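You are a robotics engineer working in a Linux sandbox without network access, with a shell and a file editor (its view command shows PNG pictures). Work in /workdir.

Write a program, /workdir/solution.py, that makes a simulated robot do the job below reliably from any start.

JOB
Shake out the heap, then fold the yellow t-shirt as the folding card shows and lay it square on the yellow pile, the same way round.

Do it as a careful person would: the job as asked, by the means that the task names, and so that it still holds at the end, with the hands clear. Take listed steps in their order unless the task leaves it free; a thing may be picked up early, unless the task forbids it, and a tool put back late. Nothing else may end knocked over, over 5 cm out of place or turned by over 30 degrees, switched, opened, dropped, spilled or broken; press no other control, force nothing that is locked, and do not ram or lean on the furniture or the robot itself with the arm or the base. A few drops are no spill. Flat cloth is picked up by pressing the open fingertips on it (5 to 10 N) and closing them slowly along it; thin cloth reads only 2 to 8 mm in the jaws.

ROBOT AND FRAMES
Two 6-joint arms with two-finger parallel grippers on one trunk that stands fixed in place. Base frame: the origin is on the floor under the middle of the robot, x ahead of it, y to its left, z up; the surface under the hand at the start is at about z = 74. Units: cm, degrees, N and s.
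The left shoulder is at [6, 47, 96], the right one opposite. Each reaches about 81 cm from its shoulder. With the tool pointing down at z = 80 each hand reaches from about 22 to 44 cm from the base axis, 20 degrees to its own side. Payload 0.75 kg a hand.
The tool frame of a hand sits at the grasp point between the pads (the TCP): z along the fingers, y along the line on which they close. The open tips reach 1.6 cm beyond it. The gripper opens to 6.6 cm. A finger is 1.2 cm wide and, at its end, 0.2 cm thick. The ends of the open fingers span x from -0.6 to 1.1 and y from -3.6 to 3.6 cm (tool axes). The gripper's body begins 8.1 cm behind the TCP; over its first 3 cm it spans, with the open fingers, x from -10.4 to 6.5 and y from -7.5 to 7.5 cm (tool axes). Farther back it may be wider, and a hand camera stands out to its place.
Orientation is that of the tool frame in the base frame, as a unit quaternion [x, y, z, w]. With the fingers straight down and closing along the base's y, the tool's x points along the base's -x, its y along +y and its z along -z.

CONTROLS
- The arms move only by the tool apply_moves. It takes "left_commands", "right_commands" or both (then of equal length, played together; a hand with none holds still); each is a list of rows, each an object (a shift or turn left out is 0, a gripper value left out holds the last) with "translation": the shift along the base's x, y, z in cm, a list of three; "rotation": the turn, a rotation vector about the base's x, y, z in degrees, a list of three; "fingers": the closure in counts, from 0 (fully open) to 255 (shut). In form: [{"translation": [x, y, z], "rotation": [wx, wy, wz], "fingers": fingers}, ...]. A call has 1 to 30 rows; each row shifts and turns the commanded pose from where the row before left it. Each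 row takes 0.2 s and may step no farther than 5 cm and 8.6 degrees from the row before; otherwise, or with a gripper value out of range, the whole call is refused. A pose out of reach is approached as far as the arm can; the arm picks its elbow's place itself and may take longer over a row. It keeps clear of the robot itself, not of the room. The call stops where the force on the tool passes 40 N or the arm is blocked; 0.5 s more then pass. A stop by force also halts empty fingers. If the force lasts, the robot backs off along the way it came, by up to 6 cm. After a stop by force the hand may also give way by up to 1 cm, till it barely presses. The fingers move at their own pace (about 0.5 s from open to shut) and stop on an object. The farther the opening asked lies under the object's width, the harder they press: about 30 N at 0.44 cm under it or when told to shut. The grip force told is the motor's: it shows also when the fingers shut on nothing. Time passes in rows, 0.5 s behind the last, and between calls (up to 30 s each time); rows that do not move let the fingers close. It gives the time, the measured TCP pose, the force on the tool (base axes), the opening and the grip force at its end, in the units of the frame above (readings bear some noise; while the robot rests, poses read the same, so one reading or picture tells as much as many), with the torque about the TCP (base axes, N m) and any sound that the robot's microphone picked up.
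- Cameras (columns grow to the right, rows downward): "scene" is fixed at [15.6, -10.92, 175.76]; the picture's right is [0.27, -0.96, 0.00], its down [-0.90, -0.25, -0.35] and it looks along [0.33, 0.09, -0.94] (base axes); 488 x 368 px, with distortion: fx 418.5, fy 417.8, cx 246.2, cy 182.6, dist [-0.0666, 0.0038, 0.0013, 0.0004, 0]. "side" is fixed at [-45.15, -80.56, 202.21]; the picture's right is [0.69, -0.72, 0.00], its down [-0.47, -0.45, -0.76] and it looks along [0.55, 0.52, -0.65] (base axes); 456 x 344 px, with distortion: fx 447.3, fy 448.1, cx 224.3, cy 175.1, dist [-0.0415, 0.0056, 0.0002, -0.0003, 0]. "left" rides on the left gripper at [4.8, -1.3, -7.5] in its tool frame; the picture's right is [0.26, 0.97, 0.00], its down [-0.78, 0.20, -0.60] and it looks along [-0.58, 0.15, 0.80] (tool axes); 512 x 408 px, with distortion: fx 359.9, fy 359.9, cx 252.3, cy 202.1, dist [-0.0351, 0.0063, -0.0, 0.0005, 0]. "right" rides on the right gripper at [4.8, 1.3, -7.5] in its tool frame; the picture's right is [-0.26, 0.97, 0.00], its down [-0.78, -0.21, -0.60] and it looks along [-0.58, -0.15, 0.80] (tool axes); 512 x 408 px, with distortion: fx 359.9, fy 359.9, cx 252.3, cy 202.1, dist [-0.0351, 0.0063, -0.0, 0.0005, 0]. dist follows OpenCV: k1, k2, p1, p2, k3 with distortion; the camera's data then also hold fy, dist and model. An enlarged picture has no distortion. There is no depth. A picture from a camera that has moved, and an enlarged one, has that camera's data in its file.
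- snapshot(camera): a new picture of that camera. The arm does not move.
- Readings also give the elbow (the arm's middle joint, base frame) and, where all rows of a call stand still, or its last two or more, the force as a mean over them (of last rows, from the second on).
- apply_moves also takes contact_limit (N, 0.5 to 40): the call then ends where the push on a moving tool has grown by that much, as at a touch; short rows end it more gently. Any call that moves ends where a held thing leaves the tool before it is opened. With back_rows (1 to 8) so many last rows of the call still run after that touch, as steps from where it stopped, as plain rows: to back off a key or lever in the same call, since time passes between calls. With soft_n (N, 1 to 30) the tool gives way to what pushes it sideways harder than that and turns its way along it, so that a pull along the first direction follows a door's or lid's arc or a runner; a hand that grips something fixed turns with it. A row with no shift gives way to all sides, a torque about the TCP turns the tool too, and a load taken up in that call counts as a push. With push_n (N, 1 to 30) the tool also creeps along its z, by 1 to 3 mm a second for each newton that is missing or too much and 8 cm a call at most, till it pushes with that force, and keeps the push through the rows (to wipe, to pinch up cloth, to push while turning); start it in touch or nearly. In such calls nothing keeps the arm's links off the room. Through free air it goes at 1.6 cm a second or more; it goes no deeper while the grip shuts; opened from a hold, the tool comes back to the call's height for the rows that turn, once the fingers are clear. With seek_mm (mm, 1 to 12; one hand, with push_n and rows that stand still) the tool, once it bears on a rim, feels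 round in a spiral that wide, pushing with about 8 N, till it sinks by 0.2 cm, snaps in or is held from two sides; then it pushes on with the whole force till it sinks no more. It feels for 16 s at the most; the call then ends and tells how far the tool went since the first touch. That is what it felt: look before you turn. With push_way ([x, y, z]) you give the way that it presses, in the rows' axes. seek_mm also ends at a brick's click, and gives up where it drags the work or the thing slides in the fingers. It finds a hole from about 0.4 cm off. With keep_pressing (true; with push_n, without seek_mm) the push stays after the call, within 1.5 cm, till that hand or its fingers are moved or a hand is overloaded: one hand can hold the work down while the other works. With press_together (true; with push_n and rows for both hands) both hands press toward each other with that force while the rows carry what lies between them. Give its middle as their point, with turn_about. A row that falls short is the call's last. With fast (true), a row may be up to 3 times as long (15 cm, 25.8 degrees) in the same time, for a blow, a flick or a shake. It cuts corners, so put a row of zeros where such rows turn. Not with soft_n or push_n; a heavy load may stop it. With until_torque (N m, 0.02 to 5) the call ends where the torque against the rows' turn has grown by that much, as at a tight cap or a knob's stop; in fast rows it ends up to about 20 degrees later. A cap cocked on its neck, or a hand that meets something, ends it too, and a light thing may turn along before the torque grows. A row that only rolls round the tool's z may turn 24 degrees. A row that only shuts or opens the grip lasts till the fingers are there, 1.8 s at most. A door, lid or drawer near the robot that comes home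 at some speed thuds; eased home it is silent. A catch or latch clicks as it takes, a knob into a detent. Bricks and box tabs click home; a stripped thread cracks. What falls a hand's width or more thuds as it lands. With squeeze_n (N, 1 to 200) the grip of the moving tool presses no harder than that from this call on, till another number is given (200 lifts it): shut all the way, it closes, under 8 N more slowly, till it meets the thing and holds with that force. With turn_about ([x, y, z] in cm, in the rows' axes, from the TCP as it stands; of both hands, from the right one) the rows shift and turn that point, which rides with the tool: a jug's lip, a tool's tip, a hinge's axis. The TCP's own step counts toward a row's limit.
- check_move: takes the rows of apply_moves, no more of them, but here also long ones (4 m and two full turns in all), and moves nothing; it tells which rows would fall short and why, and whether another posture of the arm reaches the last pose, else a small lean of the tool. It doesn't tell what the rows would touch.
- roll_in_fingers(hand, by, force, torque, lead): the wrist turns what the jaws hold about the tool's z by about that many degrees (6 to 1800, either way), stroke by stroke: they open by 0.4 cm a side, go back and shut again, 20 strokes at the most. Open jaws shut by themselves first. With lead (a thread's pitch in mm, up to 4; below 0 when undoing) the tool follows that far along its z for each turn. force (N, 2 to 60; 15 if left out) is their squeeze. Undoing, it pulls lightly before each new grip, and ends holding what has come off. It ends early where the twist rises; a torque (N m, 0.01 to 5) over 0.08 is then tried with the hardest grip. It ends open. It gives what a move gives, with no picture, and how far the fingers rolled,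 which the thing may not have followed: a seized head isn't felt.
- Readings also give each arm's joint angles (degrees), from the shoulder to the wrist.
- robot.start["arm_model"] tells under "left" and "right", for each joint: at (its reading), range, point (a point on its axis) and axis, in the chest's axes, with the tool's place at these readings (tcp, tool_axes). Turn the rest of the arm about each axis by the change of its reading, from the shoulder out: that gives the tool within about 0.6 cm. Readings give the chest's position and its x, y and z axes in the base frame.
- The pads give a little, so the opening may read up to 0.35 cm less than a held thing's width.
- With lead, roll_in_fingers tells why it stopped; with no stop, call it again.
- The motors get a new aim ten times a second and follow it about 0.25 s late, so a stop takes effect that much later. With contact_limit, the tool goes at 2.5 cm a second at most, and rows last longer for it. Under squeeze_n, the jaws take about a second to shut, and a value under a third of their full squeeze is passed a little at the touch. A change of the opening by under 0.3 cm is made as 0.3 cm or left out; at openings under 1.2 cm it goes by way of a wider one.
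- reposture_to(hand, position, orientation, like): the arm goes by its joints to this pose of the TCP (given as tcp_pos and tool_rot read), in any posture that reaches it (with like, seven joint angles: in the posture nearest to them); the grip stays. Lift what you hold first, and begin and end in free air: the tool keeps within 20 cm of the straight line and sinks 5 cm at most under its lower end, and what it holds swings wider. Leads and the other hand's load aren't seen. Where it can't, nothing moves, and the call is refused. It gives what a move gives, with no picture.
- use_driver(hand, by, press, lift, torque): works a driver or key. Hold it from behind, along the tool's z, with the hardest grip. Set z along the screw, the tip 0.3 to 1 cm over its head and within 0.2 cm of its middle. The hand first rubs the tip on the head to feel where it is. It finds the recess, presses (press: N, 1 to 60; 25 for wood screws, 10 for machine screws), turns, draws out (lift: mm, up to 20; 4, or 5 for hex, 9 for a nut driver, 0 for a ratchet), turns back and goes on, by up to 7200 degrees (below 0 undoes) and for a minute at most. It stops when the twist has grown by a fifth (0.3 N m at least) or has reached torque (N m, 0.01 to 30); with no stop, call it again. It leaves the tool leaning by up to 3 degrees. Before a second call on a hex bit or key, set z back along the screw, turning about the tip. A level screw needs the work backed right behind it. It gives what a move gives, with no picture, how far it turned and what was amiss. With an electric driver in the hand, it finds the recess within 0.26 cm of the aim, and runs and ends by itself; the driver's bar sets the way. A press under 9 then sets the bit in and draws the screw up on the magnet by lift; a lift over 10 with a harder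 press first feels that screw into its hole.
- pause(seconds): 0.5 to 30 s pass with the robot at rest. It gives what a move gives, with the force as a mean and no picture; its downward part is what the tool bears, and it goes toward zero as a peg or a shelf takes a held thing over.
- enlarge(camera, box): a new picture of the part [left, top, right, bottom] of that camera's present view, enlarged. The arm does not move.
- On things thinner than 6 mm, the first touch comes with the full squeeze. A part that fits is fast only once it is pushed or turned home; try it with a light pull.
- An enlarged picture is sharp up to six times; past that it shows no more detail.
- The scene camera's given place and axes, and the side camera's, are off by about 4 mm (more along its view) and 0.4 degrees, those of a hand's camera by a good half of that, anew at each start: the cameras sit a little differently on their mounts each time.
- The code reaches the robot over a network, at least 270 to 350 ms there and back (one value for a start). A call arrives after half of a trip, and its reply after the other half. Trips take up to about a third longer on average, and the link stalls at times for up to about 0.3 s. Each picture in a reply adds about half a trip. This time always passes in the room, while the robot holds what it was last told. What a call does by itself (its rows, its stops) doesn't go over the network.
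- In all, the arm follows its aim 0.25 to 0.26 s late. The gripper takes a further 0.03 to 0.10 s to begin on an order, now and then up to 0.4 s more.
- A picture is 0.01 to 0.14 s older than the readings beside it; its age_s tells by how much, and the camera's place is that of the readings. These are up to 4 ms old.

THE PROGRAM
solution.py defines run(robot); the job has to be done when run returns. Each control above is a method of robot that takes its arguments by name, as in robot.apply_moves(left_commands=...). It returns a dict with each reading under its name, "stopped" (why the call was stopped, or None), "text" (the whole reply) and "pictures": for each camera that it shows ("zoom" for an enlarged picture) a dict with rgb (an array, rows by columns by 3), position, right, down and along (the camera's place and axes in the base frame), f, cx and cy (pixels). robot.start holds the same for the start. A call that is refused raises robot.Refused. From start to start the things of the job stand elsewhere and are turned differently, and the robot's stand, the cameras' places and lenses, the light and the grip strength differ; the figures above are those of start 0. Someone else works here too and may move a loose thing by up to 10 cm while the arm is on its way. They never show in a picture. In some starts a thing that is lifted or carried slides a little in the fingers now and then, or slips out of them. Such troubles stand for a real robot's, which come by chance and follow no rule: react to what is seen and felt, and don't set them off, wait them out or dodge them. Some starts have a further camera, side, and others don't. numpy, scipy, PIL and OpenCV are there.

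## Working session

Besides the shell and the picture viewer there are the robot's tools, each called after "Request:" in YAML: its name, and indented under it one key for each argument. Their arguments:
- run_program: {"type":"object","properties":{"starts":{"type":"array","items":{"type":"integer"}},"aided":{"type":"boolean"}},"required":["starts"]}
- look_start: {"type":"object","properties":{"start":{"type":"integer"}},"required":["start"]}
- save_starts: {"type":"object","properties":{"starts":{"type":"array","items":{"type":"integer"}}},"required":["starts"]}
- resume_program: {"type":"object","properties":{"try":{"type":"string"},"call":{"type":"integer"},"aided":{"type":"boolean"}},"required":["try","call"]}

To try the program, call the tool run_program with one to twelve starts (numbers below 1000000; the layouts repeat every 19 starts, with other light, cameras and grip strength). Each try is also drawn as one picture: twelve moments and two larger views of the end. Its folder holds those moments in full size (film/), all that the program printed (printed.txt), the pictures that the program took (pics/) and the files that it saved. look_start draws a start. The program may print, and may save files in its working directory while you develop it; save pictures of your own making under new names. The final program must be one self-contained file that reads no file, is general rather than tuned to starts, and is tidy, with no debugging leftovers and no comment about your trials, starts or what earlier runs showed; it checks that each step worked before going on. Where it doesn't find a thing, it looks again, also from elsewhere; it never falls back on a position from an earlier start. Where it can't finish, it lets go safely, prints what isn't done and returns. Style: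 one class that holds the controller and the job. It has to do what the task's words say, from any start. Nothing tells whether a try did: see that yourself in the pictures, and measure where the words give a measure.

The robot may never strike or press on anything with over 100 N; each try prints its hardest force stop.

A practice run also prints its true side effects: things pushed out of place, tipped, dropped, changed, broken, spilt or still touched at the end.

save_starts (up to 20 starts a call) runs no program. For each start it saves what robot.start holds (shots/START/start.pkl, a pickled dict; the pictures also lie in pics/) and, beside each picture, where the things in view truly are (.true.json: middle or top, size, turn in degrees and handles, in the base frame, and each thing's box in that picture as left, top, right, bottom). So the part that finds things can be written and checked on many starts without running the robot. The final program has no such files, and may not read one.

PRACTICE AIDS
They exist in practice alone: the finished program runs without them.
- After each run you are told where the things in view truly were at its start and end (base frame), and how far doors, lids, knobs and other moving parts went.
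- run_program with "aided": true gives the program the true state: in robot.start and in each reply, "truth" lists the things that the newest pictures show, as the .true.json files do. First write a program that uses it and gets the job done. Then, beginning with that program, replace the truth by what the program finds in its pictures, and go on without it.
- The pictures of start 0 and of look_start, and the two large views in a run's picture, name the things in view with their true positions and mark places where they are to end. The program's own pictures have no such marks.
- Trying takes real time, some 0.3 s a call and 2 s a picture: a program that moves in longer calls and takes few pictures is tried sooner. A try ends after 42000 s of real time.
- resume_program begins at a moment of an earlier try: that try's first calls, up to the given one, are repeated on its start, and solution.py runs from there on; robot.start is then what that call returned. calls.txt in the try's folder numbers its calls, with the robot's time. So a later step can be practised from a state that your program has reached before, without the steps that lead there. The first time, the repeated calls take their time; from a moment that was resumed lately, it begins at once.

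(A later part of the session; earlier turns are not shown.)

View /workdir/tmp/a.png

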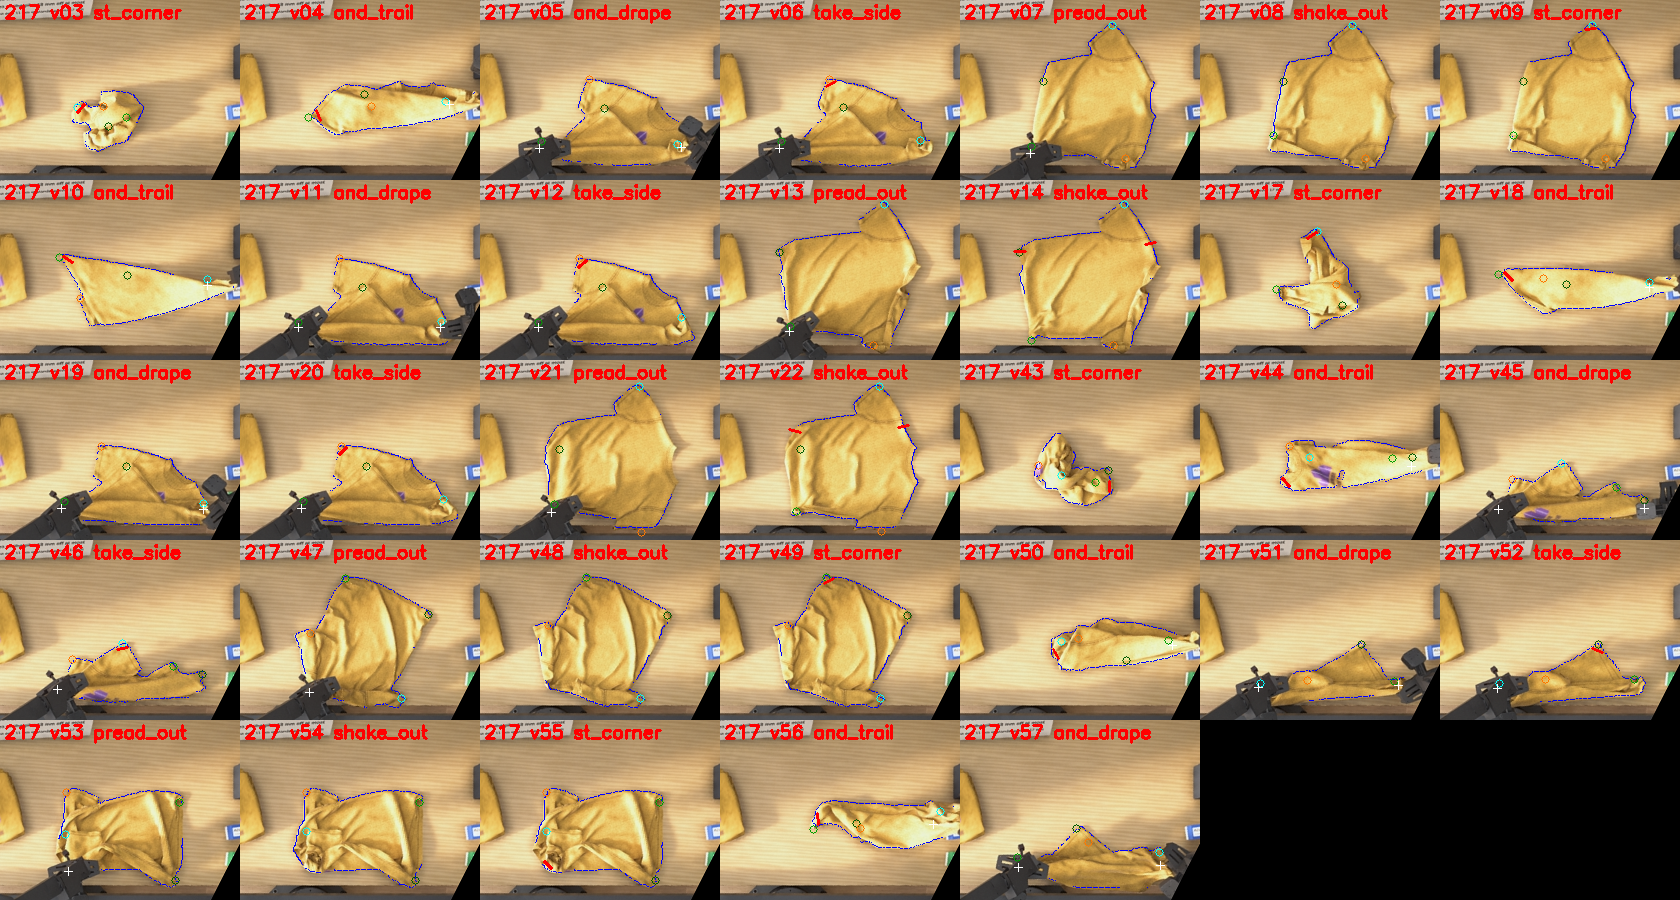

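```bash
cd /workdir; sed -n 330,553p src/a_base.py
```

```text
    near = glare & (depth_in(cloth) > -9) & (GRID[..., 0] < FURTHEST - 10)
    calm = shrink(ndimage.gaussian_gradient_magnitude(np.log(blue), 2) < 0.015, 0.2) & ~cloth
    table = ndimage.binary_propagation(calm & ~grow(near | cloth, 1.2), mask=calm)
    brightest = ndimage.maximum_filter(ndimage.gaussian_filter(blue, 2) * table, 6 * PIXELS)
    alike = (blue > 0.86 * brightest) & (blue < 1.05 * brightest) & ~cloth
    steady = (abs(ndimage.gaussian_filter(np.log(blue), (1, 3), order=(0, 1))) < 0.011) & ~cloth
    strips = ndimage.binary_opening(steady, np.ones((2, 14 * PIXELS)))
    near &= ~grow(ndimage.binary_propagation(table, mask=table | alike | strips), 0.4)
    patches = grow(shrink(grow(cloth | near, 1.0), 1.8), 1.0) & grow(shrink(near, 0.2), 1.6)
    return ndimage.binary_propagation(cloth, mask=cloth | patches)


def top_view(picture, z=TABLE + 0.4):
    """The picture as seen from straight above at height z, sorted by colour."""
    points = np.dstack([GRID, np.full(GRID_SHAPE, z)])
    pixels = project(picture, points).astype(np.float32)
    ahead = unit(points - picture['position']) @ picture['along'] > 0.6
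    seen = ahead & ((pixels > 1) & (pixels < np.array(picture['rgb'].shape[1::-1]) - 2)).all(-1)
    rgb = cv2.remap(picture['rgb'], pixels[..., 0], pixels[..., 1], cv2.INTER_LINEAR, borderMode=cv2.BORDER_REPLICATE)
    red, green, blue = np.moveaxis(cv2.GaussianBlur(rgb.astype(np.float32), (0, 0), 0.9) + 2, -1, 0)
    tint = np.log(green / blue)
    excess = tint - wood_tint(green, tint, seen)
    white = max(np.percentile(green[seen], 99.9), 215)
    warm = seen & (red > 0.96 * np.minimum(green, np.percentile(red[seen], 99.5)))
    tinted = warm & (green > 30) & (excess > np.clip(0.0033 * (white - green), 0.035, 0.19))
    wood = warm & (green > 45) & (excess > -0.13) & (tint > 0.14)
    plain = green[shrink(wood & ~tinted, 1.5) & (abs(excess) < 0.06)]
    glare = warm & (green > min(np.percentile(np.r_[plain, 255], 99.7) + 2, max(white - 14, 224)))
    yellow = tinted & (excess > 0.07)
    yellow |= glaring_cloth(glare | tinted & (green > white - 22), shrink(yellow, 0.3), blue)
    wood &= ~yellow
    purple = seen & (tint < -0.12) & (red > 1.1 * green)
    return SimpleNamespace(rgb=rgb, green=green, seen=seen, yellow=yellow, wood=wood, purple=purple)


def merged(first, *others):
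    """One top view: where the first does not reach, the table and the cloth that the others show fill in."""
    shown = [shrink(first.seen, 0.4)] + [shrink(view.seen, 0.4) & (view.wood | view.yellow | view.purple) for view in others]
    cells = np.argmax(shown, 0), *np.indices(GRID_SHAPE)
    return SimpleNamespace(**{name: np.array([vars(view)[name] for view in (first, *others)])[cells] for name in vars(first)})


def find_fingertips(picture, tip, rotation):
    """Where an enlarged picture shows the end of the shut fingers, at the height of tip."""
    red, _, blue = np.moveaxis(cv2.GaussianBlur(picture['rgb'].astype(np.float32), (0, 0), 1.5) + 2, -1, 0)
    warmth, background = np.log(red / blue), np.percentile(red, 70)
    darkest = red <= np.percentile(red, 5)
    grey = (abs(warmth - np.median(warmth[darkest]) - 0.05) < 0.3) & (red < 0.72 * background)
    pixels = np.argwhere(largest(ndimage.binary_opening(grey, iterations=2)))[:, ::-1]
    if len(pixels) < 200:
        return None
    origin, behind, beside = project(picture, [tip, tip - rotation.apply(UP), tip + rotation.apply([1, 0, 0])])
    basis = np.array([origin - behind, beside - origin])
    along, across = np.linalg.solve(basis.T, (pixels - origin).T)
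    end = np.sort(along)[-10]
    across = across[abs(along - end + 0.5) < 0.08]
    if len(across) < 5 or not 1.05 < np.ptp(across) < 2.0:
        return None
    u, v = origin + np.array([end, (across.min() + across.max()) / 2 + 0.1]) @ basis
    ray = (np.array(picture['along']) + np.array(picture['right']) * (u - picture['cx']) / picture['f']
           + np.array(picture['down']) * (v - picture['cy']) / picture['f'])
    found = picture['position'] + ray * (tip[2] - picture['position'][2]) / ray[2]
    return found[:2] if norm(found - tip) < 4.5 else None


def find_front_edge(view):
    """The table's front edge, as its distance from the robot and the bearing of its normal.

    It is the clearest sharp and straight change of colour between the robot and the cloth;
    where there is none, the table comes right up to the robot.
    """
    red, green, blue = np.moveaxis(np.log(view.rgb + 4.0), -1, 0)
    cloth = largest(shrink(view.yellow, 1))
    angles, distances, along = np.arange(-54.0, 55.0), np.arange(16, 48, 0.25), np.arange(-50.0, 50.0)
    lines = np.array([distances[:, None, None] * heading(a) + along[:, None] * heading(a + 90) for a in angles])
    wood = sample(view.wood & shrink(view.seen, 1.5) & ~grow(view.yellow, 2), lines)[:, 8:] > 0.5
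    change = 0
    for shade, step in ((green, 0.3), (red - green, 0.05), (green - blue, 0.2)):
        values = sample(shade, lines)
        slope = (np.clip((values[:, 6:-2] - values[:, 2:-6]) / step, -1, 1) * wood).sum(-1)
        further_in = np.roll(slope, -6, 1)
        change += (slope - further_in) ** 2 * (abs(slope) > abs(further_in))
    distances = distances[4:-4]
    possible = (distances > ROBOT_FRONT) & (distances < (GRID[cloth] @ heading(angles).T).min(0, initial=40)[:, None])
    score = change * distances * possible * (change == ndimage.maximum_filter(change, (5, 9)))
    row, column = np.unravel_index(score.argmax(), score.shape)
    return (distances[column], angles[row]) if change[row, column] > 37 ** 2 else (ROBOT_FRONT, 0)


def find_folded(view, print_spot, near=None):
    """The frame of the folded shirt whose print shows in a view at its height, or None."""
    cloth = ndimage.binary_fill_holes(view.yellow | view.purple)
    evidence = ndimage.gaussian_filter(cloth.astype(np.float32) - (~cloth & view.wood), 1.5)
    steps = np.linspace(-1, 1, 13)[:, None]
    sides = [(steps * (0.5 * sign, 8) + (9.7 * sign + 0.2, 0), (sign, 0)) for sign in (1, -1)]
    sides += [(steps * (7.5, 0) + (0, 11.6 * sign - 0.3), (0, sign)) for sign in (1, -1)]
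    rim, away = np.vstack([p for p, _ in sides]), np.repeat([d for _, d in sides], len(steps), 0)
    skew = np.array([0, 0, PILE_SKEW])
    offsets = np.linspace(0.3, 2.1, 7)[:, None, None] * away
    angles = np.arange(-180, 180, 0.5) if near is None else near[2] + np.arange(-50, 50, 0.5)
    labels, count = ndimage.label(view.purple & cloth)
    best, best_score = None, 0.45
    for label in range(1, count + 1):
        spot = GRID[labels == label]
        whole = 18 < len(spot) / PIXELS ** 2 < 42 and view.seen[grow(labels == label, 1)].all()
        if not whole or (near is not None and norm(spot.mean(0) - near[:2]) > 20):
            continue
        frames = np.array([np.r_[spot.mean(0) - print_spot @ axes(angle), angle] for angle in angles])
        contrast = sample(evidence, np.array([place([rim - offsets, rim + offsets], frame + skew) for frame in frames]))
        score = ndimage.gaussian_filter1d((contrast[:, 0] - contrast[:, 1]).mean((1, 2)) / 2, 3)
        if score.max() > best_score:
            best, best_score = frames[score.argmax()], score.max()
    return best


def register(points, outline, frame, hold_turn=0.0):
    """Fit a frame so that the points lie on the outline. Returns it and the points' distances."""
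    tree, frame = cKDTree(outline), np.array(frame, float)
    for scale in np.geomspace(4, 0.7, 60):
        own = local(points, frame)
        distance, nearest = tree.query(own)
        weight = 1 / (1 + (distance / scale) ** 2)
        weight /= weight.sum()
        here, there = own - weight @ own, outline[nearest] - weight @ outline[nearest]
        turn = np.arctan2(weight @ (here[:, 0] * there[:, 1] - here[:, 1] * there[:, 0]),
                          weight @ (here * there).sum(-1) + hold_turn)
        middle = place(weight @ own, frame)
        frame[2] += np.degrees(turn)
        frame[:2] = middle - (weight @ outline[nearest]) @ axes(frame[2])
    return frame, distance


def traced(corners, step=0.2):
    """Points all along the line through some corners."""
    return np.vstack([np.linspace(a, b, int(norm(b - a) / step) + 1, endpoint=False) for a, b in zip(corners, corners[1:])])


def furthest(points, direction):
    """The corner of a set of points that lies furthest in a direction."""
    reach = points @ unit(direction)
    return points[reach > reach.max() - 0.25].mean(0)


def find_sleeve(shirt, where=True):
    """A sleeve that lies flat, with its tip in a region: that tip, its side of the shirt and the collar's bearing; or None."""
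    depth, tips, angles = depth_in(shirt), GRID[border(shirt) & where][::3], np.arange(0, 360, 4.0)
    shape = traced(np.vstack([HALF_OUTLINE[1:7], (17, -13)]), 1.0)[3:] - SLEEVE_TIP
    best, least = None, 0.49
    for side in (1, -1):
        turns = np.array([axes(angle) * [[side], [1]] for angle in angles])
        misfit = np.minimum(abs(sample(depth, tips[:, None, None] + shape @ turns)), 2.5).mean(-1)
        misfit += sample(depth, tips[:, None] + (-8, 1) @ turns) < 2
        if misfit.min() < least:
            tip, turn = np.unravel_index(misfit.argmin(), misfit.shape)
            corner = furthest(GRID[shirt & (norm(GRID - tips[tip]) < 4)], turns[turn, 0])
            best, least = SimpleNamespace(tip=corner, side=side, collar=angles[turn]), misfit.min()
    return best


def loose_corner(shirt):
    """A sleeve's tip, or the far corner of the part that sticks out furthest, or else the cloth's right end."""
    sleeve = find_sleeve(shirt)
    if sleeve:
        return sleeve.tip
    radius = min(5.0, 0.8 * depth_in(shirt).max())
    body = largest(grow(shrink(shirt, radius), radius))
    length = -depth_in(body) * shirt
    if length.max() < 3.2:
        return furthest(GRID[shirt], (0, -1))
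    end = GRID.reshape(-1, 2)[length.argmax()]
    part = shirt & (length > 0.4 * length.max()) & (norm(GRID - end) < 9)
    return furthest(GRID[part], unit(end - GRID[body].mean(0)) + (0.9, 0))


def trailing_corner(shirt):
    """The corner that hung lowest, when the shirt has been trailed to the right."""
    return furthest(GRID[shirt], (-0.2, 1))


def free_corner(where, beyond, shirt):
    """The corner that lies free in a region, further ahead than beyond, when the shirt is draped from two others."""
    sleeve = find_sleeve(shirt, where)
    if sleeve:
        return sleeve.tip
    bluntness = cv2.filter2D(shirt.astype(np.float32), -1, disc(4) / disc(4).sum())
    bluntness[~border(shirt)] = 1
    sharpest = where & (bluntness < 0.38) & (bluntness == ndimage.minimum_filter(bluntness, 5 * PIXELS))
    return min(GRID[sharpest & (GRID[..., 0] > beyond)], key=lambda corner: corner[1],
               default=furthest(GRID[shirt & where], (1, 0.1)))


def far_left_corner(shirt):
    return furthest(GRID[shirt], (1, 1))


def far_part(shirt):
    """Which part of a draped shirt lies furthest from the robot, going by how the cloth widens from there."""
    x, y = GRID[shirt].T
    first, second, third = (np.ptp(y[abs(x - max(x.max() - back, x.min())) < 0.3]) for back in (3, 6, 9))
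    return 'sleeve' if second < 27.5 else 'collar' if third - first > 13 else 'hem'


def draped_sleeve(shirt):
    """A sleeve's tip, when the shirt has been draped toward the robot from any two of its corners."""
    return furthest(GRID[shirt], {'sleeve': (1, 0), 'collar': (0.3, 1), 'hem': (-1, 1)}[far_part(shirt)])


def hem_lies_free(beyond, shirt):
    """Whether the shirt is draped from both its sleeves, so that all of its hem lies further ahead than beyond."""
    return GRID[shirt][:, 0].max() > beyond and far_part(shirt) != 'sleeve' and not find_sleeve(shirt)


def half_spans(frame):
    """How far a folded shirt reaches from its middle along the table's x and y."""
    return FOLDED_HALF @ abs(axes(frame[2]))


def after_push(frame, way, length, turn):
    """Where a folded shirt gets to if it is pushed along the bearing way while it turns steadily."""
    return frame + np.r_[length * heading(way + turn / 2), turn]


def pile_distance(one, other):
    return np.hypot(norm(one[:2] - other[:2]), wrap(one[2] - other[2]) / 5)
```

```bash
cd /workdir; sed -n 1,400p src/b_job.py
```

```text
class ShirtFolder:
    """The controller and the job."""

    def __init__(self, robot):
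        self.robot, self.state = robot, robot.start
        self.scene = robot.start['pictures']['scene']
        self.errors = np.zeros(len(ERROR_SIZES))
        self.aim, self.sent, self.held = {}, {}, set()
        self.view = self.shirt = self.rim = None
        self.free = self.obstacles = self.edge = self.right_limit = None
        self.frame = self.pile = None
        self.pictures, self.side_shift = [], np.zeros(3)
        self.pile_top, self.print_spot, self.pile_was = PILE_TOP, PRINT_SPOT, []
        for hand in HANDS:
            self.resync(hand)

    # ------------------------------------------------------------ moving

    def call(self, control, **arguments):
        reply = getattr(self.robot, control)(**arguments)
        if 'left_tcp_pos' in reply:
            self.state = reply
        return reply

    def reading(self, hand):
        rotation = Rotation.from_quat(self.state[hand + '_tool_rot'])
        direction = rotation.apply(UP)
        tip, lean = self.state[hand + '_tcp_pos'] + FINGERTIP * direction, lean_of(direction)
        twist = bearing((swing(lean).inv() * rotation).apply([-1, 0, 0]))
        return np.r_[tip, lean, outward(hand, tip) + wrap(twist - outward(hand, tip))]

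    def width(self, hand):
        return self.state[hand + '_gripper_width']

    def error(self, hand, pose):
        """What a pose that the motors read lacks, to be the pose that the scene camera sees."""
        direction = swing(pose[3:5]).apply(-UP)
        shift, turn = error_terms(hand, pose[:3], direction, self.scene['position'])
        turned = Rotation.from_rotvec(turn @ self.errors).apply(direction)
        return np.r_[shift @ self.errors, 0, lean_of(turned) - pose[3:5], 0]

    def where(self, hand):
        return self.reading(hand) + self.error(hand, self.reading(hand))

    def for_motors(self, hand, pose):
        return within_reach(hand, pose - self.error(hand, within_reach(hand, pose)))

    def resync(self, hand):
        self.sent[hand], self.aim[hand] = self.reading(hand), self.where(hand)

    def lag(self, hand):
        """How far the soft arm trails its command."""
        return np.r_[np.clip(self.sent[hand] - self.reading(hand), -2.2, 2.2)[:3], 0, 0, 0]

    def gap(self):
        return norm((self.where('left') - self.where('right'))[:3])

    def raised(self, hands, height):
        return {hand: self.aim[hand] + height * RISE for hand in hands}

    def carrying(self, hand, point, lean=(0, 0), twist=None):
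        """A pose at point, twisted as asked or as now, as far as that is easy on the wrist."""
        twist = self.aim[hand][5] if twist is None else twist
        return np.r_[point, lean, np.clip(twist, outward(hand, point) - 150, outward(hand, point) + 150)]

    def rows(self, leg, hands, speed):
        """Rows for one leg: it may name poses for hands, an opening and a least number of rows."""
        routes = {hand: np.vstack([self.aim[hand], leg.get(hand, self.aim[hand])]) for hand in hands}
        count = max(len(route) + int(norm(np.diff(route * (3, 3, 3, 1, 1, 1), axis=0)).sum() / 6)
                    for route in routes.values())
        paths = {hand: np.array([self.sent[hand]] + [self.for_motors(hand, pose) if hand in leg else self.sent[hand]
                                                     for pose in resampled(route, np.linspace(0, 1, count)[1:])])
                 for hand, route in routes.items()}
        steps = np.diff(list(paths.values()), axis=1)
        turns = (norm(steps[..., 3:5]) + abs(steps[..., 5])) / (21 if speed > PLAIN_SPEED else 7.5)
        effort = np.r_[0, np.cumsum(np.maximum(norm(steps[..., :3]) / speed, turns).max(0) + 1e-6)]
        marks = np.linspace(0, effort[-1], 1 + max(int(np.ceil(effort[-1])), leg.get('rows', 1)))
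        rows = {}
        for hand in hands:
            poses = resampled(paths[hand], marks, effort)
            turned = Rotation.concatenate([orientation(pose) for pose in poses])
            shifts = np.diff(poses[:, :3] - FINGERTIP * turned.apply(UP), axis=0)
            rotations = (turned[1:] * turned[:-1].inv()).as_rotvec(degrees=True)
            rows[hand] = [{'translation': shift.tolist(), 'rotation': rotation.tolist()}
                          for shift, rotation in zip(shifts, rotations)]
            if 'opening' in leg:
                opening = leg['opening'][hand] if isinstance(leg['opening'], dict) else leg['opening']
                rows[hand][0]['fingers'] = round(255 * (1 - opening / FULL_OPENING))
            self.aim[hand], self.sent[hand] = routes[hand][-1], poses[-1]
        return rows

    def move(self, *legs, speed=PLAIN_SPEED, leeway=4.5, **options):
        """Play legs one after another; speed is in cm a row. Raises if stopped or if a grip is lost."""
        hands = [hand for hand in HANDS if any(hand in leg for leg in legs)]
        parts = [self.rows(leg, hands, leg.get('speed', speed)) for leg in legs]
        rows = {hand + '_commands': [row for part in parts for row in part[hand]] for hand in hands}
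        if max(leg.get('speed', speed) for leg in legs) > PLAIN_SPEED:
            options['fast'] = True
        for first in range(0, len(rows[hands[0] + '_commands']), 30):
            self.call('apply_moves', **{name: some[first:first + 30] for name, some in rows.items()}, **options)
            if self.state['stopped']:
                break
        astray = [hand for hand in hands if norm((self.sent[hand] - self.reading(hand))[:3]) > leeway]
        for hand in hands if self.state['stopped'] else astray:
            self.resync(hand)
        emptied = {hand for hand in self.held if self.width(hand) < 0.02}
        self.held -= emptied
        expect(not emptied, 'the shirt slipped from the fingers')
        expect(not self.state['stopped'], f"a move was stopped ({self.state['stopped']})")
        expect(not astray, 'a hand did not get where it was sent')

    def reaches(self, hand, *poses):
        """Whether the robot would take a hand through these poses."""
        before = self.aim[hand], self.sent[hand]
        rows = [row for pose in poses for row in self.rows({hand: pose}, [hand], 14)[hand]]
        self.aim[hand], self.sent[hand] = before
        return 'fall short' not in self.robot.check_move(**{hand + '_commands': rows[:30]})['text']

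    def follow(self, stages, **options):
        """Take both hands through a list of poses for the two."""
        self.move({hand: [poses[hand] for poses in stages] for hand in HANDS}, **options)

    def park(self, *hands):
        hands = hands or HANDS
        self.move({hand: self.aim[hand] + max(88 - self.aim[hand][2], 0) * RISE for hand in hands},
                  {hand: np.r_[PARKED[hand], 0, 0, outward(hand, PARKED[hand])] for hand in hands}, speed=12, leeway=15)
        for hand in hands:
            if norm(self.lag(hand)) > 1.3:
                self.resync(hand)

    def press(self, force, down, *legs):
        """Press the fingertips down from the given poses, and keep them pressed through the legs."""
        self.move(down, {'rows': 4}, *legs, push_n=force, push_way=[0, 0, -1], squeeze_n=60)
        for hand in down:
            self.sent[hand][2] = self.aim[hand][2] = self.reading(hand)[2] - 0.6

    def let_go(self, *hands):
        """Open the hands, draw them back along their fingers and take them out of the view."""
        self.held -= set(hands)
        back = {hand: self.aim[hand] + np.r_[swing(self.aim[hand][3:5]).apply(5.5 * UP), 0, 0, 0] for hand in hands}
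        for _ in range(2):
            with suppress(RuntimeError):
                self.move({'opening': 3.2, 'rows': 2}, back, {hand: pose + 4 * RISE for hand, pose in back.items()}, speed=3)
                break
        self.park(*hands)

    def smooth_and_let_go(self, *hands):
        """Open the fingers along the table, which undoes their pinch, and take the hands away."""
        self.held -= set(hands)
        self.press(3, {hand: self.aim[hand] + self.lag(hand) - 0.5 * RISE for hand in hands}, {'opening': 4.5})
        self.let_go(*hands)

    def shake(self, *hands):
        down, up = self.raised(hands, -12), self.raised(hands, 0)
        self.move(down, {}, up, {}, down, {}, up, {}, speed=14)

    # ------------------------------------------------------------ looking

    def snapshot(self, camera):
        return self.call('snapshot', camera=camera)['pictures'][camera]

    def look(self, *others):
        """Find the pile, the shirt, and the part of the shirt's rim that shows against the table.

        Other pictures fill in what the scene camera does not show.
        """
        self.scene = self.snapshot('scene')
        self.pictures = [self.scene, *others]
        if 'side' in self.robot.start['pictures']:
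            side = self.snapshot('side')
            self.pictures.insert(1, {**side, 'position': side['position'] + self.side_shift})
        if 'left' not in self.held and self.print_spot is not None:
            piles = (self.pile_in(pictures) for pictures in [self.pictures, *([other] for other in others)])
            self.pile = next((pile for pile in piles if pile is not None), self.pile)
        views = [top_view(picture) for picture in self.pictures]
        for picture, view in zip(self.pictures[1:], views[1:]):
            view.seen &= ~self.pile_cover(3, picture)
        self.view = view = merged(*views)
        cloth, cover = cloth_in(view), self.pile_cover(0.8)
        fingers = bool(self.held) & (view.green < 0.6 * ndimage.maximum_filter(view.green, 5 * PIXELS))
        hidden = grow(shrink(~cloth & (fingers | ~view.wood), 0.4), 1.2) | grow(cover, 0.6)
        self.shirt = grow(largest(shrink(cloth & ~cover, 0.6)), 1.0) & cloth & ~cover
        self.rim = GRID[border(self.shirt) & ~hidden]

    def pile_view(self, pictures):
        return merged(*(top_view(picture, self.pile_top) for picture in pictures))

    def pile_in(self, pictures):
        return find_folded(self.pile_view(pictures), self.print_spot, self.pile)

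    def pile_cover(self, margin, picture=None):
        """What the pile, with a margin round it, hides of the table."""
        camera, cover = np.array((picture or self.scene)['position']), np.zeros(GRID_SHAPE, bool)
        for z in (TABLE, self.pile_top) if self.pile is not None else ():
            spots = camera[:2] + (GRID - camera[:2]) * (camera[2] - z) / (camera[2] - TABLE)
            cover |= (abs(local(spots, self.pile)) < FOLDED_HALF + margin).all(-1)
        return cover

    def shirt_shows(self):
        return self.shirt.sum() > 100 * PIXELS ** 2

    def find_shirt(self):
        """Look until the shirt and the pile show; the last time also with the cameras of the free hands."""
        for hands in ((), (), sorted(set(HANDS) - self.held)):
            self.look(*(picture for hand in hands for picture in self.pictures_from(hand)))
            if self.pile is not None and self.shirt_shows():
                return
        raise RuntimeError(f"the {'yellow pile' if self.pile is None else 'shirt'} is not to be seen")

    def pictures_from(self, hand):
        """Pictures of the table on a hand's own side, taken with its camera."""
        pictures = []
        for y in np.sign(SHOULDER[hand][1]) * np.array([12, 26, 40]):
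            self.move({hand: np.r_[26, y, 104, 0, 0, 0], 'opening': FULL_OPENING}, {}, speed=10)
            picture, pose = dict(self.snapshot(hand)), self.reading(hand)
            error = self.error(hand, pose)
            turn = orientation(pose + error) * orientation(pose).inv()
            picture['position'] = pose[:3] + error[:3] + turn.apply(picture['position'] - pose[:3])
            pictures.append({**picture, **{axis: turn.apply(picture[axis]) for axis in ('right', 'down', 'along')}})
        self.park(hand)
        return pictures

    def survey(self):
        """Find the pile and the free part of the table, and learn where the hands truly are."""
        self.park()
        self.find_shirt()
        self.edge, turn = find_front_edge(top_view(self.scene))
        expect(abs(turn) < 28, 'the table does not lie in reach of both hands')
        self.line_up_side_camera()
        self.find_shirt()
        self.find_free_table()
        self.calibrate()

    def line_up_side_camera(self):
        """Line the side camera, if there is one, up with the scene camera by the print on the pile."""
        piles = [self.pile_in([picture]) for picture in self.pictures[:2]]
        if 'side' in self.robot.start['pictures'] and all(pile is not None for pile in piles):
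            self.side_shift = self.side_shift + at(place(PRINT_SPOT, piles[0]) - place(PRINT_SPOT, piles[1]), 0)

    def find_free_table(self):
        """Note what part of the table is free, and where that ends on the right."""
        self.free = self.view.wood | self.view.yellow | self.view.purple
        self.obstacles = GRID[grow(shrink(~self.free, 1.0), 1.0) & (GRID[..., 0] > self.edge + 4)]
        x, y = self.obstacles.T
        self.right_limit = y[(x < 54) & (y < min(-10, GRID[self.shirt][:, 1].min() - 2))].max(initial=-65)

    def far_limit(self, right, left):
        """Where the free table ends, ahead of the robot, between two values of y."""
        x, y = self.obstacles.T
        return x[(x > 52) & (y > right) & (y < left)].min(initial=90)

    def off_card(self, pose):
        """Whether a gripper stays clear of the card, which leans back from where the free table ends."""
        parts = pose[:3] + orientation(pose).apply([(0, 0, 0), (-11, 0, -11.5)])
        return all(x + 1.5 - 0.25 * (z - TABLE) < self.far_limit(y - 4, y + 4) for x, y, z in parts)

    def pile_side(self):
        return self.pile[1] - half_spans(self.pile)[1] - 0.7

    def showing_poses(self, hand):
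        """Varied poses in which the scene camera sees the fingertips from the side, over the table."""
        random, camera = np.random.default_rng(0), np.array(self.scene['position'])
        side = 1 if hand == 'left' else -1
        low, high = np.array([33, -15, 88]), np.array([min(52, self.far_limit(-20, 30) - 12), 32, 92])
        backdrop = shrink(ndimage.binary_fill_holes(self.free) & top_view(self.scene).seen & (GRID[..., 0] > self.edge), 3)
        for _ in range(6000):
            tip = random.uniform(low, high) * (1, side, 1)
            lean = random.uniform(15, 55) * heading(random.uniform(0, 360))
            pose = np.r_[tip, lean, outward(hand, tip) + random.uniform(-50, 50)]
            sight = orientation(pose).inv().apply(unit(camera - tip))
            if (abs(sight[1]) > 0.7 and -0.6 < sight[0] < 0.2 and arm_can(hand, tip, lean[None])[0]
                    and sample(backdrop, camera + (tip - camera) * (camera[2] - TABLE) / (camera[2] - tip[2])) > 0.5):
                yield pose

    def calibrate(self):
        """Fit the arms' errors to where the scene camera sees the fingertips."""
        terms, measured = [], []
        for hand in HANDS:
            wanted = len(measured) + 2 * 11
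            for pose in islice(self.showing_poses(hand), 25):
                self.move({hand: pose, 'opening': 0}, {}, speed=10)
                tip, rotation = self.reading(hand)[:3], orientation(self.reading(hand))
                pixels = project(self.scene, tip + 6 * np.array([(1, 0, 0), (-1, 0, 0), (0, 1, 0), (0, -1, 0)]))
                box = np.clip([pixels.min(0), pixels.max(0)], 0, self.scene['rgb'].shape[1::-1]).astype(int)
                picture = self.call('enlarge', camera='scene', box=box.ravel().tolist())['pictures']['zoom']
                seen = find_fingertips(picture, tip, rotation)
                if seen is not None:
                    terms.extend(error_terms(hand, tip, rotation.apply(UP), self.scene['position'])[0])
                    measured.extend(seen - tip[:2])
                if len(measured) == wanted:
                    break
            self.park(hand)
        if measured:
            self.errors = fit_errors(terms, measured)
        for hand in HANDS:
            self.aim[hand] = self.sent[hand] + self.error(hand, self.sent[hand])

    # ------------------------------------------------------------ gripping cloth

    def grip(self, hand, cost, pose, opening, sweep=(0, 0)):
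        return SimpleNamespace(cost=cost, pose=pose, bulk=bulk(hand, pose), opening=opening, sweep=np.r_[sweep, 0, 0, 0, 0])

    def corner_grips(self, hand, corner, deeper=0.0, opening=3.5):
        """Pinches near a corner, with both fingertips level on the cloth."""
        depth, leans = depth_in(self.shirt) - deeper, np.arange(-10, 47, 2.0)
        spots = GRID[(norm(GRID - corner) < 5.5 + 2 * deeper) & (depth >= 1.2) & (GRID[..., 0] > self.edge + 1.2)][::2]
        error = self.error(hand, within_reach(hand, np.r_[corner, TABLE, 0, 0, 0]))[:3]
        for turn in np.arange(-96, 101, 8.0):
            twist = outward(hand, corner) + turn
            jaw = heading(twist + 90) * opening / 2
            fit = spots[np.minimum(sample(depth, spots + jaw), sample(depth, spots - jaw)) >= 0.6]
            tips = np.column_stack([fit, np.full(len(fit), TABLE)])
            cost = norm(fit - corner)[:, None] + 0.02 * abs(leans) + 0.003 * abs(turn)
            cost[~arm_can(hand, tips[:, None] - error, leans[:, None] * heading(twist), 58.2)] = np.inf
            if np.isfinite(cost).any():
                spot, lean = np.unravel_index(cost.argmin(), cost.shape)
                pose = np.r_[tips[spot], leans[lean] * heading(twist), twist]
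                if off_deck(pose) > 1:
                    yield self.grip(hand, cost.min(), pose, opening)

    def edge_grips(self, hand, spot, outer, opening, tilt, leeway=(-30, 30), most_turn=115, sweeps=True):
        """Pinches in which one finger stays on a spot, while the other comes from the bearing outer.

        That one is lower by tilt, runs along the table and sweeps the cloth's edge up against the first.
        """
        tip, leans = at(spot, TABLE), np.arange(-26, 47, 2.0)
        true_tip = tip - self.error(hand, within_reach(hand, np.r_[tip, 0, 0, 0]))[:3]
        for turn in np.arange(-most_turn, most_turn + 1, 3.0):
            twist = outward(hand, spot) + turn
            askew = wrap(twist + 90 - outer, 180)
            way = heading(outer + askew)
            vectors = leans[:, None] * heading(twist) - tilt * way
            cost = (leans / 30) ** 2 + 0.001 * abs(turn) + (askew / 25) ** 2
            possible = np.flatnonzero(arm_can(hand, true_tip, vectors, 58.2) & (leeway[0] <= askew <= leeway[1])
                                      & arm_can(hand, true_tip + at(way * opening / 2, 0), vectors, 58.4))
            for index in possible[cost[possible].argsort()][::3]:
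                pose = np.r_[tip, vectors[index], twist]
                if min(off_deck(pose), off_deck(pose + np.r_[way * opening / 2, 0, 0, 0, 0])) > 1:
                    yield self.grip(hand, cost[index], pose, opening, way * sweeps)

    def nearest_grips(self, hand, corner, deeper=0.0):
        """Pinches at a corner, or else as near to it as the hand can get."""
        rim = GRID[border(self.shirt)][::15]
        for point in [corner, *rim[norm(rim - corner).argsort()]]:
            grips = list(self.corner_grips(hand, point, deeper))
            if self.choose({hand: grips}):
                return grips
        return []

    def choose(self, options):
        """The best of the hands' grips that keep the arms apart, or None."""
        holding = [bulk(hand, self.aim[hand]) for hand in self.held]
        for some in sorted(product(*options.values()), key=lambda some: sum(grip.cost for grip in some)):
            grips = dict(zip(options, some))
            landing = (bulk(hand, grip.pose + z * RISE) for hand, grip in grips.items() for z in (0, 4, 8))
            if ((len(some) < 2 or clearance(some[0].bulk, some[1].bulk) > 0.5)
                    and all(clearance(arm, other) > 2.4 for other in holding for arm in landing)):
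                return grips
        return None

    def pinch(self, grips, force, thickness):
        """Press the open fingertips on the cloth and close them along it."""
        def above(height):
            return {hand: grip.pose + grip.opening / 2 * grip.sweep + height * RISE for hand, grip in grips.items()}

        def stroke(share):
            return {'opening': {hand: max(grip.opening * (1 - share), 1.3) * (share < 1) for hand, grip in grips.items()},
                    **{hand: down[hand] - (min(share + 0.2, 1) * grip.opening / 2 + 0.08 * force) * grip.sweep
                       - 0.11 * share * grip.opening * RISE for hand, grip in grips.items()}}

        self.move({**above(12), 'opening': {hand: grip.opening for hand, grip in grips.items()}, 'speed': 12}, {},
                  {**above(1.8 + thickness), 'speed': 3.5})
        down = {hand: self.aim[hand] + self.lag(hand) - (1.2 + 0.7 * thickness) * RISE for hand in grips}
        sweeping = any(grip.sweep.any() for grip in grips.values())
        strokes = [{'rows': 3}, *map(stroke, (0.2, 0.45, 0.7, 1))] if sweeping else []
        held = set(self.held)
        try:
            self.press(force, down, *strokes, {'opening': 0})
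        except RuntimeError as trouble:
            expect(self.held == held, trouble)
            self.press(force / 2, self.raised(grips, 0), {'opening': 0})

    def take(self, options, force=7, thickness=0.3, least=(0.1, 0.1, 0.1)):
        """Pinch the cloth; a hand that catches too little smooths it and reaches further in.

        least gives, for each try, the width that the fingers have to read.
        """
        held_before = set(self.held)
        for deeper, width in zip((0, 0.4, 0.8), least):
            grips = self.choose({hand: some for hand, some in options(deeper).items() if hand not in self.held})
            expect(grips, 'a part of the shirt is out of reach')
            self.pinch(grips, force, thickness)
            self.held |= {hand for hand in grips if width < self.width(hand) < 2.2}
            missed = [hand for hand in grips if hand not in self.held]
            if not missed:
                return
            self.move({hand: self.aim[hand] + grips[hand].opening / 2 * grips[hand].sweep + 0.6 * RISE for hand in missed}, speed=1.5)
            self.smooth_and_let_go(*missed)
```

```bash
cd /workdir; sed -n 400,730p src/b_job.py
```

```text
            self.smooth_and_let_go(*missed)
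            if self.held == held_before:
                self.find_shirt()
        raise RuntimeError('the fingers did not catch the cloth')

    def take_corner(self, hand, find):
        """Take the corner that a function finds in the shirt's outline."""
        self.take(lambda deeper: {hand: self.nearest_grips(hand, find(self.shirt), deeper)}, force=6)

    # ------------------------------------------------------------ shaking out

    def shake_out(self):
        """Spread the shirt out by one of its sides; if it was held by other corners, begin again at a sleeve."""
        first_corner = loose_corner
        for _ in range(3):
            self.take_first_corner(first_corner)
            self.take_side()
            self.spread_out()
            if not self.far_side() and far_part(self.shirt) == 'collar':
                self.take_corner('right', draped_sleeve)
                self.spread_out()
            if self.far_side():
                self.let_go('left')
                self.find_shirt()
                return
            self.put_down('left')
            first_corner = draped_sleeve if self.shirt.sum() > OPEN_AREA else loose_corner
        raise RuntimeError('the shirt did not come to lie open')

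    def take_side(self):
        """Go from corner to corner until the left hand holds a corner of the hem, and the right one the sleeve above it."""
        for _ in range(3):
            self.hang_and_trail(65)
            self.make_room(self.hem_line() + 3)
            self.take_corner('left', trailing_corner)
            self.hang_and_drape()
            if hem_lies_free(self.edge + 27, self.shirt):
                self.put_down('left')
                self.take_corner('left', far_left_corner)
                self.hang_and_drape()
            elsewhere = norm(GRID - self.aim['right'][:2] - (3, 0)) > 13
            self.put_down('right')
            sleeve = find_sleeve(self.shirt, elsewhere)
            self.take_corner('right', partial(free_corner, elsewhere, self.edge + 15.5))
            if not sleeve or sleeve.side > 0:
                return
            self.put_down('left')
        raise RuntimeError('the hands did not get hold of a side of the shirt')

    def put_down(self, hand):
        """Let go of a corner, clear of the table's edge."""
        self.move({hand: self.carrying(hand, at(self.aim[hand][:2] + (2 if hand == 'right' else 5, 0), TABLE + 2))})
        self.let_go(hand)
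        self.find_shirt()

    def take_first_corner(self, find):
        """Take a corner with the right hand; the left one fetches it if it is too far for that."""
        self.find_shirt()
        corner = find(self.shirt)
        left, right = (min((norm(grip.pose[:2] - corner) for grip in self.nearest_grips(hand, corner)), default=99)
                       for hand in HANDS)
        if right <= max(left, 3.3):
            self.take_corner('right', find)
            return
        self.take_corner('left', find)
        self.lay_aside()
        self.find_shirt()
        self.take_corner('right', lambda shirt: furthest(GRID[shirt], (0, 1)))

    def lay_aside(self):
        """Lay what is held on the free part of the table, with the held part to the left, and let go."""
        hands, x = sorted(self.held), max(38, self.edge + 12)
        places = {'left': -6, 'right': -24} if len(hands) == 2 else {hands[0]: -14}

        def over(z, onward=0):
            return {hand: self.carrying(hand, (x, places[hand] + onward, z)) for hand in hands}

        self.move({**self.raised(hands, 8), 'speed': 4}, over(115, 19), over(115), over(94),
                  {**over(TABLE + 2, min(self.pile_side() - 5, 3) - max(places.values())), 'speed': 4}, speed=7)
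        self.let_go(*hands)

    def hang_and_trail(self, length):
        """Shake the shirt by one corner, then trail it over the table so that its lowest corner lies free.

        length is how far it hangs down at most; if it turns out to be much shorter, it is trailed once more.
        """
        x, first = max(40, self.edge + 14), min(self.pile_side() - 4, 10)
        last = max(first - length + 15, self.right_limit + 3)
        self.move({**self.raised(['right'], 8), 'speed': 4}, {'right': self.carrying('right', (41, -15, TABLE + length + 3))},
                  speed=10)
        self.shake('right')
        self.move({'right': self.carrying('right', (x, first, TABLE + length - 7)), 'speed': 7}, {},
                  {'right': self.carrying('right', (x, first, TABLE + length - 14))},
                  {'right': self.carrying('right', (x, last, TABLE + length - first + last))})
        self.find_shirt()
        corner = trailing_corner(self.shirt)
        if norm(corner - SHOULDER['left'][:2]) > 68 and length > 45:
            self.hang_and_trail(max(length - max(first - 6 - corner[1], 8), 38))

    def hang_and_drape(self):
        """Shake the shirt by two opposite corners and drape it so that a third lies free."""
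        gap = np.clip(self.gap() + 6, 30, 49.5)
        y = min(self.pile_side() - 3, max(8, self.right_limit + 55))

        def both(x, z, slack=0):
            return {'left': self.carrying('left', (x, y, z)), 'right': self.carrying('right', (x, y - gap + slack, z))}

        start = min(max(62, self.edge + 36), self.far_limit(y - gap + 10, y + 5) - 4)
        self.move({**self.raised(['left'], 6), 'speed': 3}, both(44, 100), both(46, 124), speed=8)
        self.shake(*HANDS)
        last = both(self.edge + 5.5, TABLE + 3, 2)
        last['left'] = self.carrying('left', last['left'][:3], twist=last['left'][5] - 110)
        self.move(both(start, 109), both(self.edge + 6, 90), {**last, 'speed': 5})
        self.find_shirt()

    def stretched(self, left, right, gap):
        """Poses at two points, with the right one shifted along y so that they are gap apart."""
        left, right = within_reach('left', np.r_[left, 0, 0, 0])[:3], np.array(right, float)
        right[1] = left[1] - np.sqrt(max(gap ** 2 - (right - left)[0] ** 2 - (right - left)[2] ** 2, 400))
        return {'left': self.carrying('left', left), 'right': self.carrying('right', right)}

    def hem_line(self):
        """The y at which the flat shirt's hem is to lie, so that there is room for its collar on the right."""
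        return max(min(self.right_limit + 53, self.pile_side() - 4, 12), min(self.right_limit + 49.5, 22),
                   min(self.pile_side() - 6, 6))

    def choose_frame(self):
        """Decide where the flat shirt is to lie: between the things on the table, with its collar to the right.

        Returns the y along which the left hand carries the hem, and the x up to which the table is free there.
        """
        hem = self.hem_line()
        far = self.far_limit(hem - 16, hem + 2)
        middle = np.clip(far - 22, 35.5, max(38.5, 32 + 0.6 * hem))
        self.frame = np.array([max(self.edge + 12.3, middle), hem + HEM_CORNER[1], -90.0])
        return hem - 2, far

    def spread_out(self):
        """Shake the shirt by two corners and unroll it on the table toward the robot. The left hand keeps its hold."""
        (y, far), way = self.choose_frame(), heading(175)
        ends = place([(-14, -33), (-22, 0)], self.frame)

        def stage(rest, lift=0, back=0):
            hanging = np.maximum(rest + (ends - ends[1]) @ way, 0)[:, None]
            left, right = np.hstack([ends - way * (hanging + 6 * min(rest / 22, 1) - back), TABLE + 1.7 + hanging + lift])
            left[0] = min(left[0], self.frame[0] + 26, far)
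            return self.stretched(left, right + max(ROBOT_FRONT + 1.5 - right[0], 0) * np.array([1, 0, 1.5]), 32)

        self.move({**self.raised(HANDS, 5), 'speed': 3}, stage(49, 13, 24), speed=7)
        self.shake(*HANDS)
        self.move(stage(49, 5), {'rows': 2}, speed=4)
        self.follow([stage(rest) for rest in np.linspace(49, 0, 25)], speed=4)
        self.let_go('right')
        self.find_shirt()

    # ------------------------------------------------------------ measuring the shirt in its frame

    def own_cloth(self):
        return local(GRID[self.shirt], self.frame)

    def far_corners(self):
        """The far corner of the hem and the tip of the far sleeve."""
        own = self.own_cloth()
        return furthest(own[own[:, 1] < max(-15, own[:, 1].min() + 1)], (1, -1)), furthest(own, (1, 0.1))

    def side_at(self, side, low, high):
        """Where the cloth ends on one side of the middle line, between two places along it."""
        own = self.own_cloth()
        return side * np.median([(side * own[abs(own[:, 1] - v) < 0.3, 0]).max(initial=0)
                                 for v in np.linspace(low, high, 9)])

    def middle_at(self, low, high):
        return (self.side_at(1, low, high) + self.side_at(-1, low, high)) / 2

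    def end_at(self, end, u):
        """Where the cloth ends toward its collar (1) or its hem (-1), so far beside the middle line."""
        own = self.own_cloth()
        return end * (end * own[abs(own[:, 0] - u) < 0.5, 1]).max(initial=0)

    def ends(self):
        places = np.linspace(-7, 7, 15)
        return np.median([self.end_at(-1, u) for u in places]), np.percentile([self.end_at(1, u) for u in places], 85)

    def side_line(self, side):
        """How far from the middle line a folded side runs at the hem and at the sleeve, and how ragged it is."""
        u, v = local(self.rim, self.frame).T
        beside = (side * u > 6) & (v > -31) & (v < 6)
        expect(np.ptp(np.r_[v[beside], -12]) > 10, 'a side of the shirt is not to be seen')
        slope, at_sleeve = theilslopes(side * u[beside], v[beside], method='joint')[:2]
        ragged = np.percentile(abs(side * u[beside] - at_sleeve - slope * v[beside]), 95)
        return np.array([at_sleeve - 33 * slope, at_sleeve]), ragged

    # ------------------------------------------------------------ folding

    def print_shows(self):
        return (self.view.purple & shrink(self.shirt, 2)).sum() > 0.6 * PIXELS ** 2

    def lay_face_down(self):
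        """Turn the shirt over until it lies flat and face down. Its near side folds in as it comes down."""
        face_up, was_flat = self.print_shows(), True
        for _ in range(4 + face_up):
            self.turn_over()
            face_up, flat = not face_up or self.print_shows(), self.fit_frame(-6)
            if flat and not face_up and self.near_side_is_in():
                return
            expect(flat or was_flat, 'the shirt stays rumpled')
            was_flat = flat
        raise RuntimeError('the shirt did not come to lie flat')

    def far_side(self):
        """Points of the rim beside the far corner of the hem and on the far shoulder; None if the shirt does not lie open.

        Where the collar has flopped over, the second point lies further out, where the shoulder is flat.
        """
        (corner, tip), own = self.far_corners(), local(GRID[border(self.shirt)], self.frame)
        ring = own[abs(norm(own - corner) - 1.6) < 0.2]
        sleeve = self.rim[norm(local(self.rim, self.frame) - tip + (0, 2)) < 15]
        if not len(ring) or len(sleeve) < 50 or self.shirt.sum() < OPEN_AREA:
            return None
        frame, misfit = register(sleeve, traced(OUTLINE), np.r_[place(tip - SLEEVE_TIP, self.frame), self.frame[2]])
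        seam = traced([MID_SHOULDER, *HALF_OUTLINE[2:4]])
        distance, nearest = cKDTree(own).query(local(place(seam, frame), self.frame))
        flat = (distance < 1.6).argmax()
        spots = place([furthest(ring, (-1, -1)), own[nearest[flat]]], self.frame)
        fits = norm(tip - SLEEVE_TIP) < 14 and abs(frame[2] - self.frame[2]) < 24 and np.median(misfit) < 0.6
        return SimpleNamespace(spots=spots, shoulder=seam[flat]) if fits and 33 < norm(spots[0] - spots[1]) < 50 else None

    def far_side_grips(self, deeper):
        side = self.far_side()
        expect(side, 'the shirt does not lie open')
        along = unit(side.spots[0] - side.spots[1])
        ways = unit(normals(self.shirt, side.spots) + (along, -along))
        return {hand: self.edge_grips(hand, spot - (inside + deeper) * way, bearing(way), inside + 1.55 + deeper, 5)
                for hand, spot, way, inside in zip(HANDS, side.spots, ways, (2.4, 2.0))}

    def turn_over(self):
        """Lift the far side by its hem and its shoulder, shake the shirt and trail it, taut, toward the robot.

        The side by which it is held, with its sleeve, is folded in at the end.
        """
        self.take(self.far_side_grips)
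        held = np.array([HEM_CORNER + (-1.8, 1.8), self.far_side().shoulder - (0.3, 1.5)])
        (y, far), taut = self.choose_frame(), np.ptp(held[:, 1])
        gap = np.clip(taut, self.gap() - 0.3, self.gap() + (4 if self.gap() > 34 else 2))
        y -= max(taut - gap, 0)
        side, lengths = self.frame[0] + HEM_CORNER[0] + 2.3, HEM_CORNER[0] + held[:, 0]
        spare = np.clip(min(67, far - 0.5) - side, 0, 7)

        def stage(share, over=0):
            heights = lengths + share * (3.5 - lengths)
            x = side + spare * (1 - share) - trailing(lengths, heights) + (0, 1.2 * min(over, 9))
            return self.stretched(*np.column_stack([x, (y, y), TABLE + 1.7 + heights + over]), gap)

        self.move({**self.raised(HANDS, 5), 'speed': 3}, self.stretched((50, y, 129), (50, 0, 125.5), gap), speed=7)
        self.shake(*HANDS)
        self.move(stage(0, 13), {'rows': 2}, speed=6)
        self.follow([stage(0, 9)] + [stage(share) for share in np.linspace(0, 1, 16) ** 1.6], speed=4)
        self.find_shirt()
        self.fit_frame(2)
        inward = np.clip(held[:, 0] - (18.4, 19.2) - local([self.aim[hand] for hand in HANDS], self.frame)[:, 0], -2.5, 14)
        ends = self.stretched(*(at(self.aim[hand][:2] + (x, 0), TABLE + 1.7) for hand, x in zip(HANDS, inward)), gap)
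        self.move({hand: arc(self.aim[hand], ends[hand], 1.8) for hand in HANDS}, speed=3)
        self.note('down')
        self.smooth_and_let_go(*HANDS)
        self.find_shirt()

    def fit_frame(self, beyond):
        """Fit the frame to the outline beyond a line along the shirt. Returns whether that is a flat shirt's."""
        frame = self.frame
        for _ in range(2):
            u, v = local(self.rim, frame).T
            expect((u > beyond).sum() > 100, 'the shirt does not lie open')
            frame, _ = register(self.rim[(u > beyond) & ((u < 15) | (v < -10))], traced(OUTLINE), frame)
        own = local(self.rim, frame)
        misfit = cKDTree(traced(OUTLINE)).query(own[own[:, 0] > beyond])[0]
        corners = sample(depth_in(self.shirt), place([HEM_CORNER, SLEEVE_TIP], frame))
        self.misfit = np.r_[np.percentile(misfit, [50, 80, 92, 100]), corners], frame
        if np.median(misfit) > 0.8 or abs(frame[2] - self.frame[2]) > 10:
            return False
        self.frame = frame
        return np.percentile(misfit, 92) < 1.45 and corners.min() > -2.2

    def near_side_is_in(self):
        line, ragged = self.side_line(-1)
        return (abs(line - FOLDED_HALF[0]) < (2.3, 1.7)).all() and ragged < 1.5

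    def far_corner_grips(self, deeper):
        """Pinches that close across the shirt, at the far corner of the hem and at the tip of the far sleeve."""
        corner, tip = self.far_corners()
        side = self.side_at(1, corner[1] + 1, corner[1] + 2)
        spot = side - 2.4 - deeper, self.end_at(-1, side - 1.5) + 1.8 + deeper / 2
        grips = {hand: [grip for grip in self.corner_grips(hand, place(point, self.frame), deeper / 2)
                        if abs(wrap(grip.pose[5] - self.frame[2], 180)) < 36] for hand, point in zip(HANDS, (corner, tip))}
        if not deeper:
            grips['left'] = list(self.edge_grips('left', place(spot, self.frame), self.frame[2] + 90, 3.9, 4)) or grips['left']
        return grips

    def folded_over(self, hand, line, slack, z, lean):
        """A hand's pose mirrored in a line along the shirt, and leaning further as the cloth turns over."""
        pose, across = self.aim[hand], axes(self.frame[2])[0]
        u, v = local(self.where(hand), self.frame)
        return self.carrying(hand, at(place((2 * line - u + slack, v), self.frame), TABLE + z),
                             pose[3:5] + (lean - 2 * pose[3:5] @ across) * across,
                             pose[5] - 2 * wrap(pose[5] - self.frame[2], 180))

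    def fold_far_side(self):
        """Fold the far side and its sleeve in; the hands stop short and go the rest by what the camera sees."""
        lines = np.clip(2 * FOLDED_HALF[0] - self.side_line(-1)[0], 8.5, 12)
        self.take(self.far_corner_grips)
        self.move({'left': arc(self.aim['left'], self.folded_over('left', lines[0], 1.8, 2.5, 25), 4),
                   'right': arc(self.aim['right'], self.folded_over('right', lines[1], 3.5, 4.5, 41), 7)}, speed=3)
        self.find_shirt()
        further = np.clip((2.2, 2.7) * (self.side_line(1)[0] - lines), -1, (4.5, 7))[:, None] * axes(self.frame[2])[0]
        self.move({hand: self.aim[hand] - np.r_[shift, 0, 0, 0, 0] for hand, shift in zip(HANDS, further)}, speed=2)
        self.let_go(*HANDS)
        self.find_shirt()
        line, ragged = self.side_line(1)
        expect(abs(line - lines).max() < 2 and ragged < 1.5, 'the far side did not fold along its line')

    def hem_grips(self, deeper):
        """Pinches that sweep up all layers of the hem, as near to the strip's two sides as the hands can get."""
        grips = dict.fromkeys(HANDS, [])
        for (hand, side), inset in product(zip(HANDS, (1, -1)), (2.1, 3.2, 4.3, 5.4)):
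            u = self.side_at(side, -33, -28) - inset * side
            spot = place((u, self.end_at(-1, u) + 3.1 + deeper), self.frame)
            grips[hand] = grips[hand] or list(self.edge_grips(hand, spot, self.frame[2] + 180, 5 + deeper, 7, (-20, 60)))
        return grips

    def fold_hem(self):
        """Draw the strip to where both hands reach its collar, and fold the hem up to that. Returns the packet's length."""
        self.take(self.hem_grips, force=8, thickness=0.8, least=(0.265, 0.2, 0.14))
```

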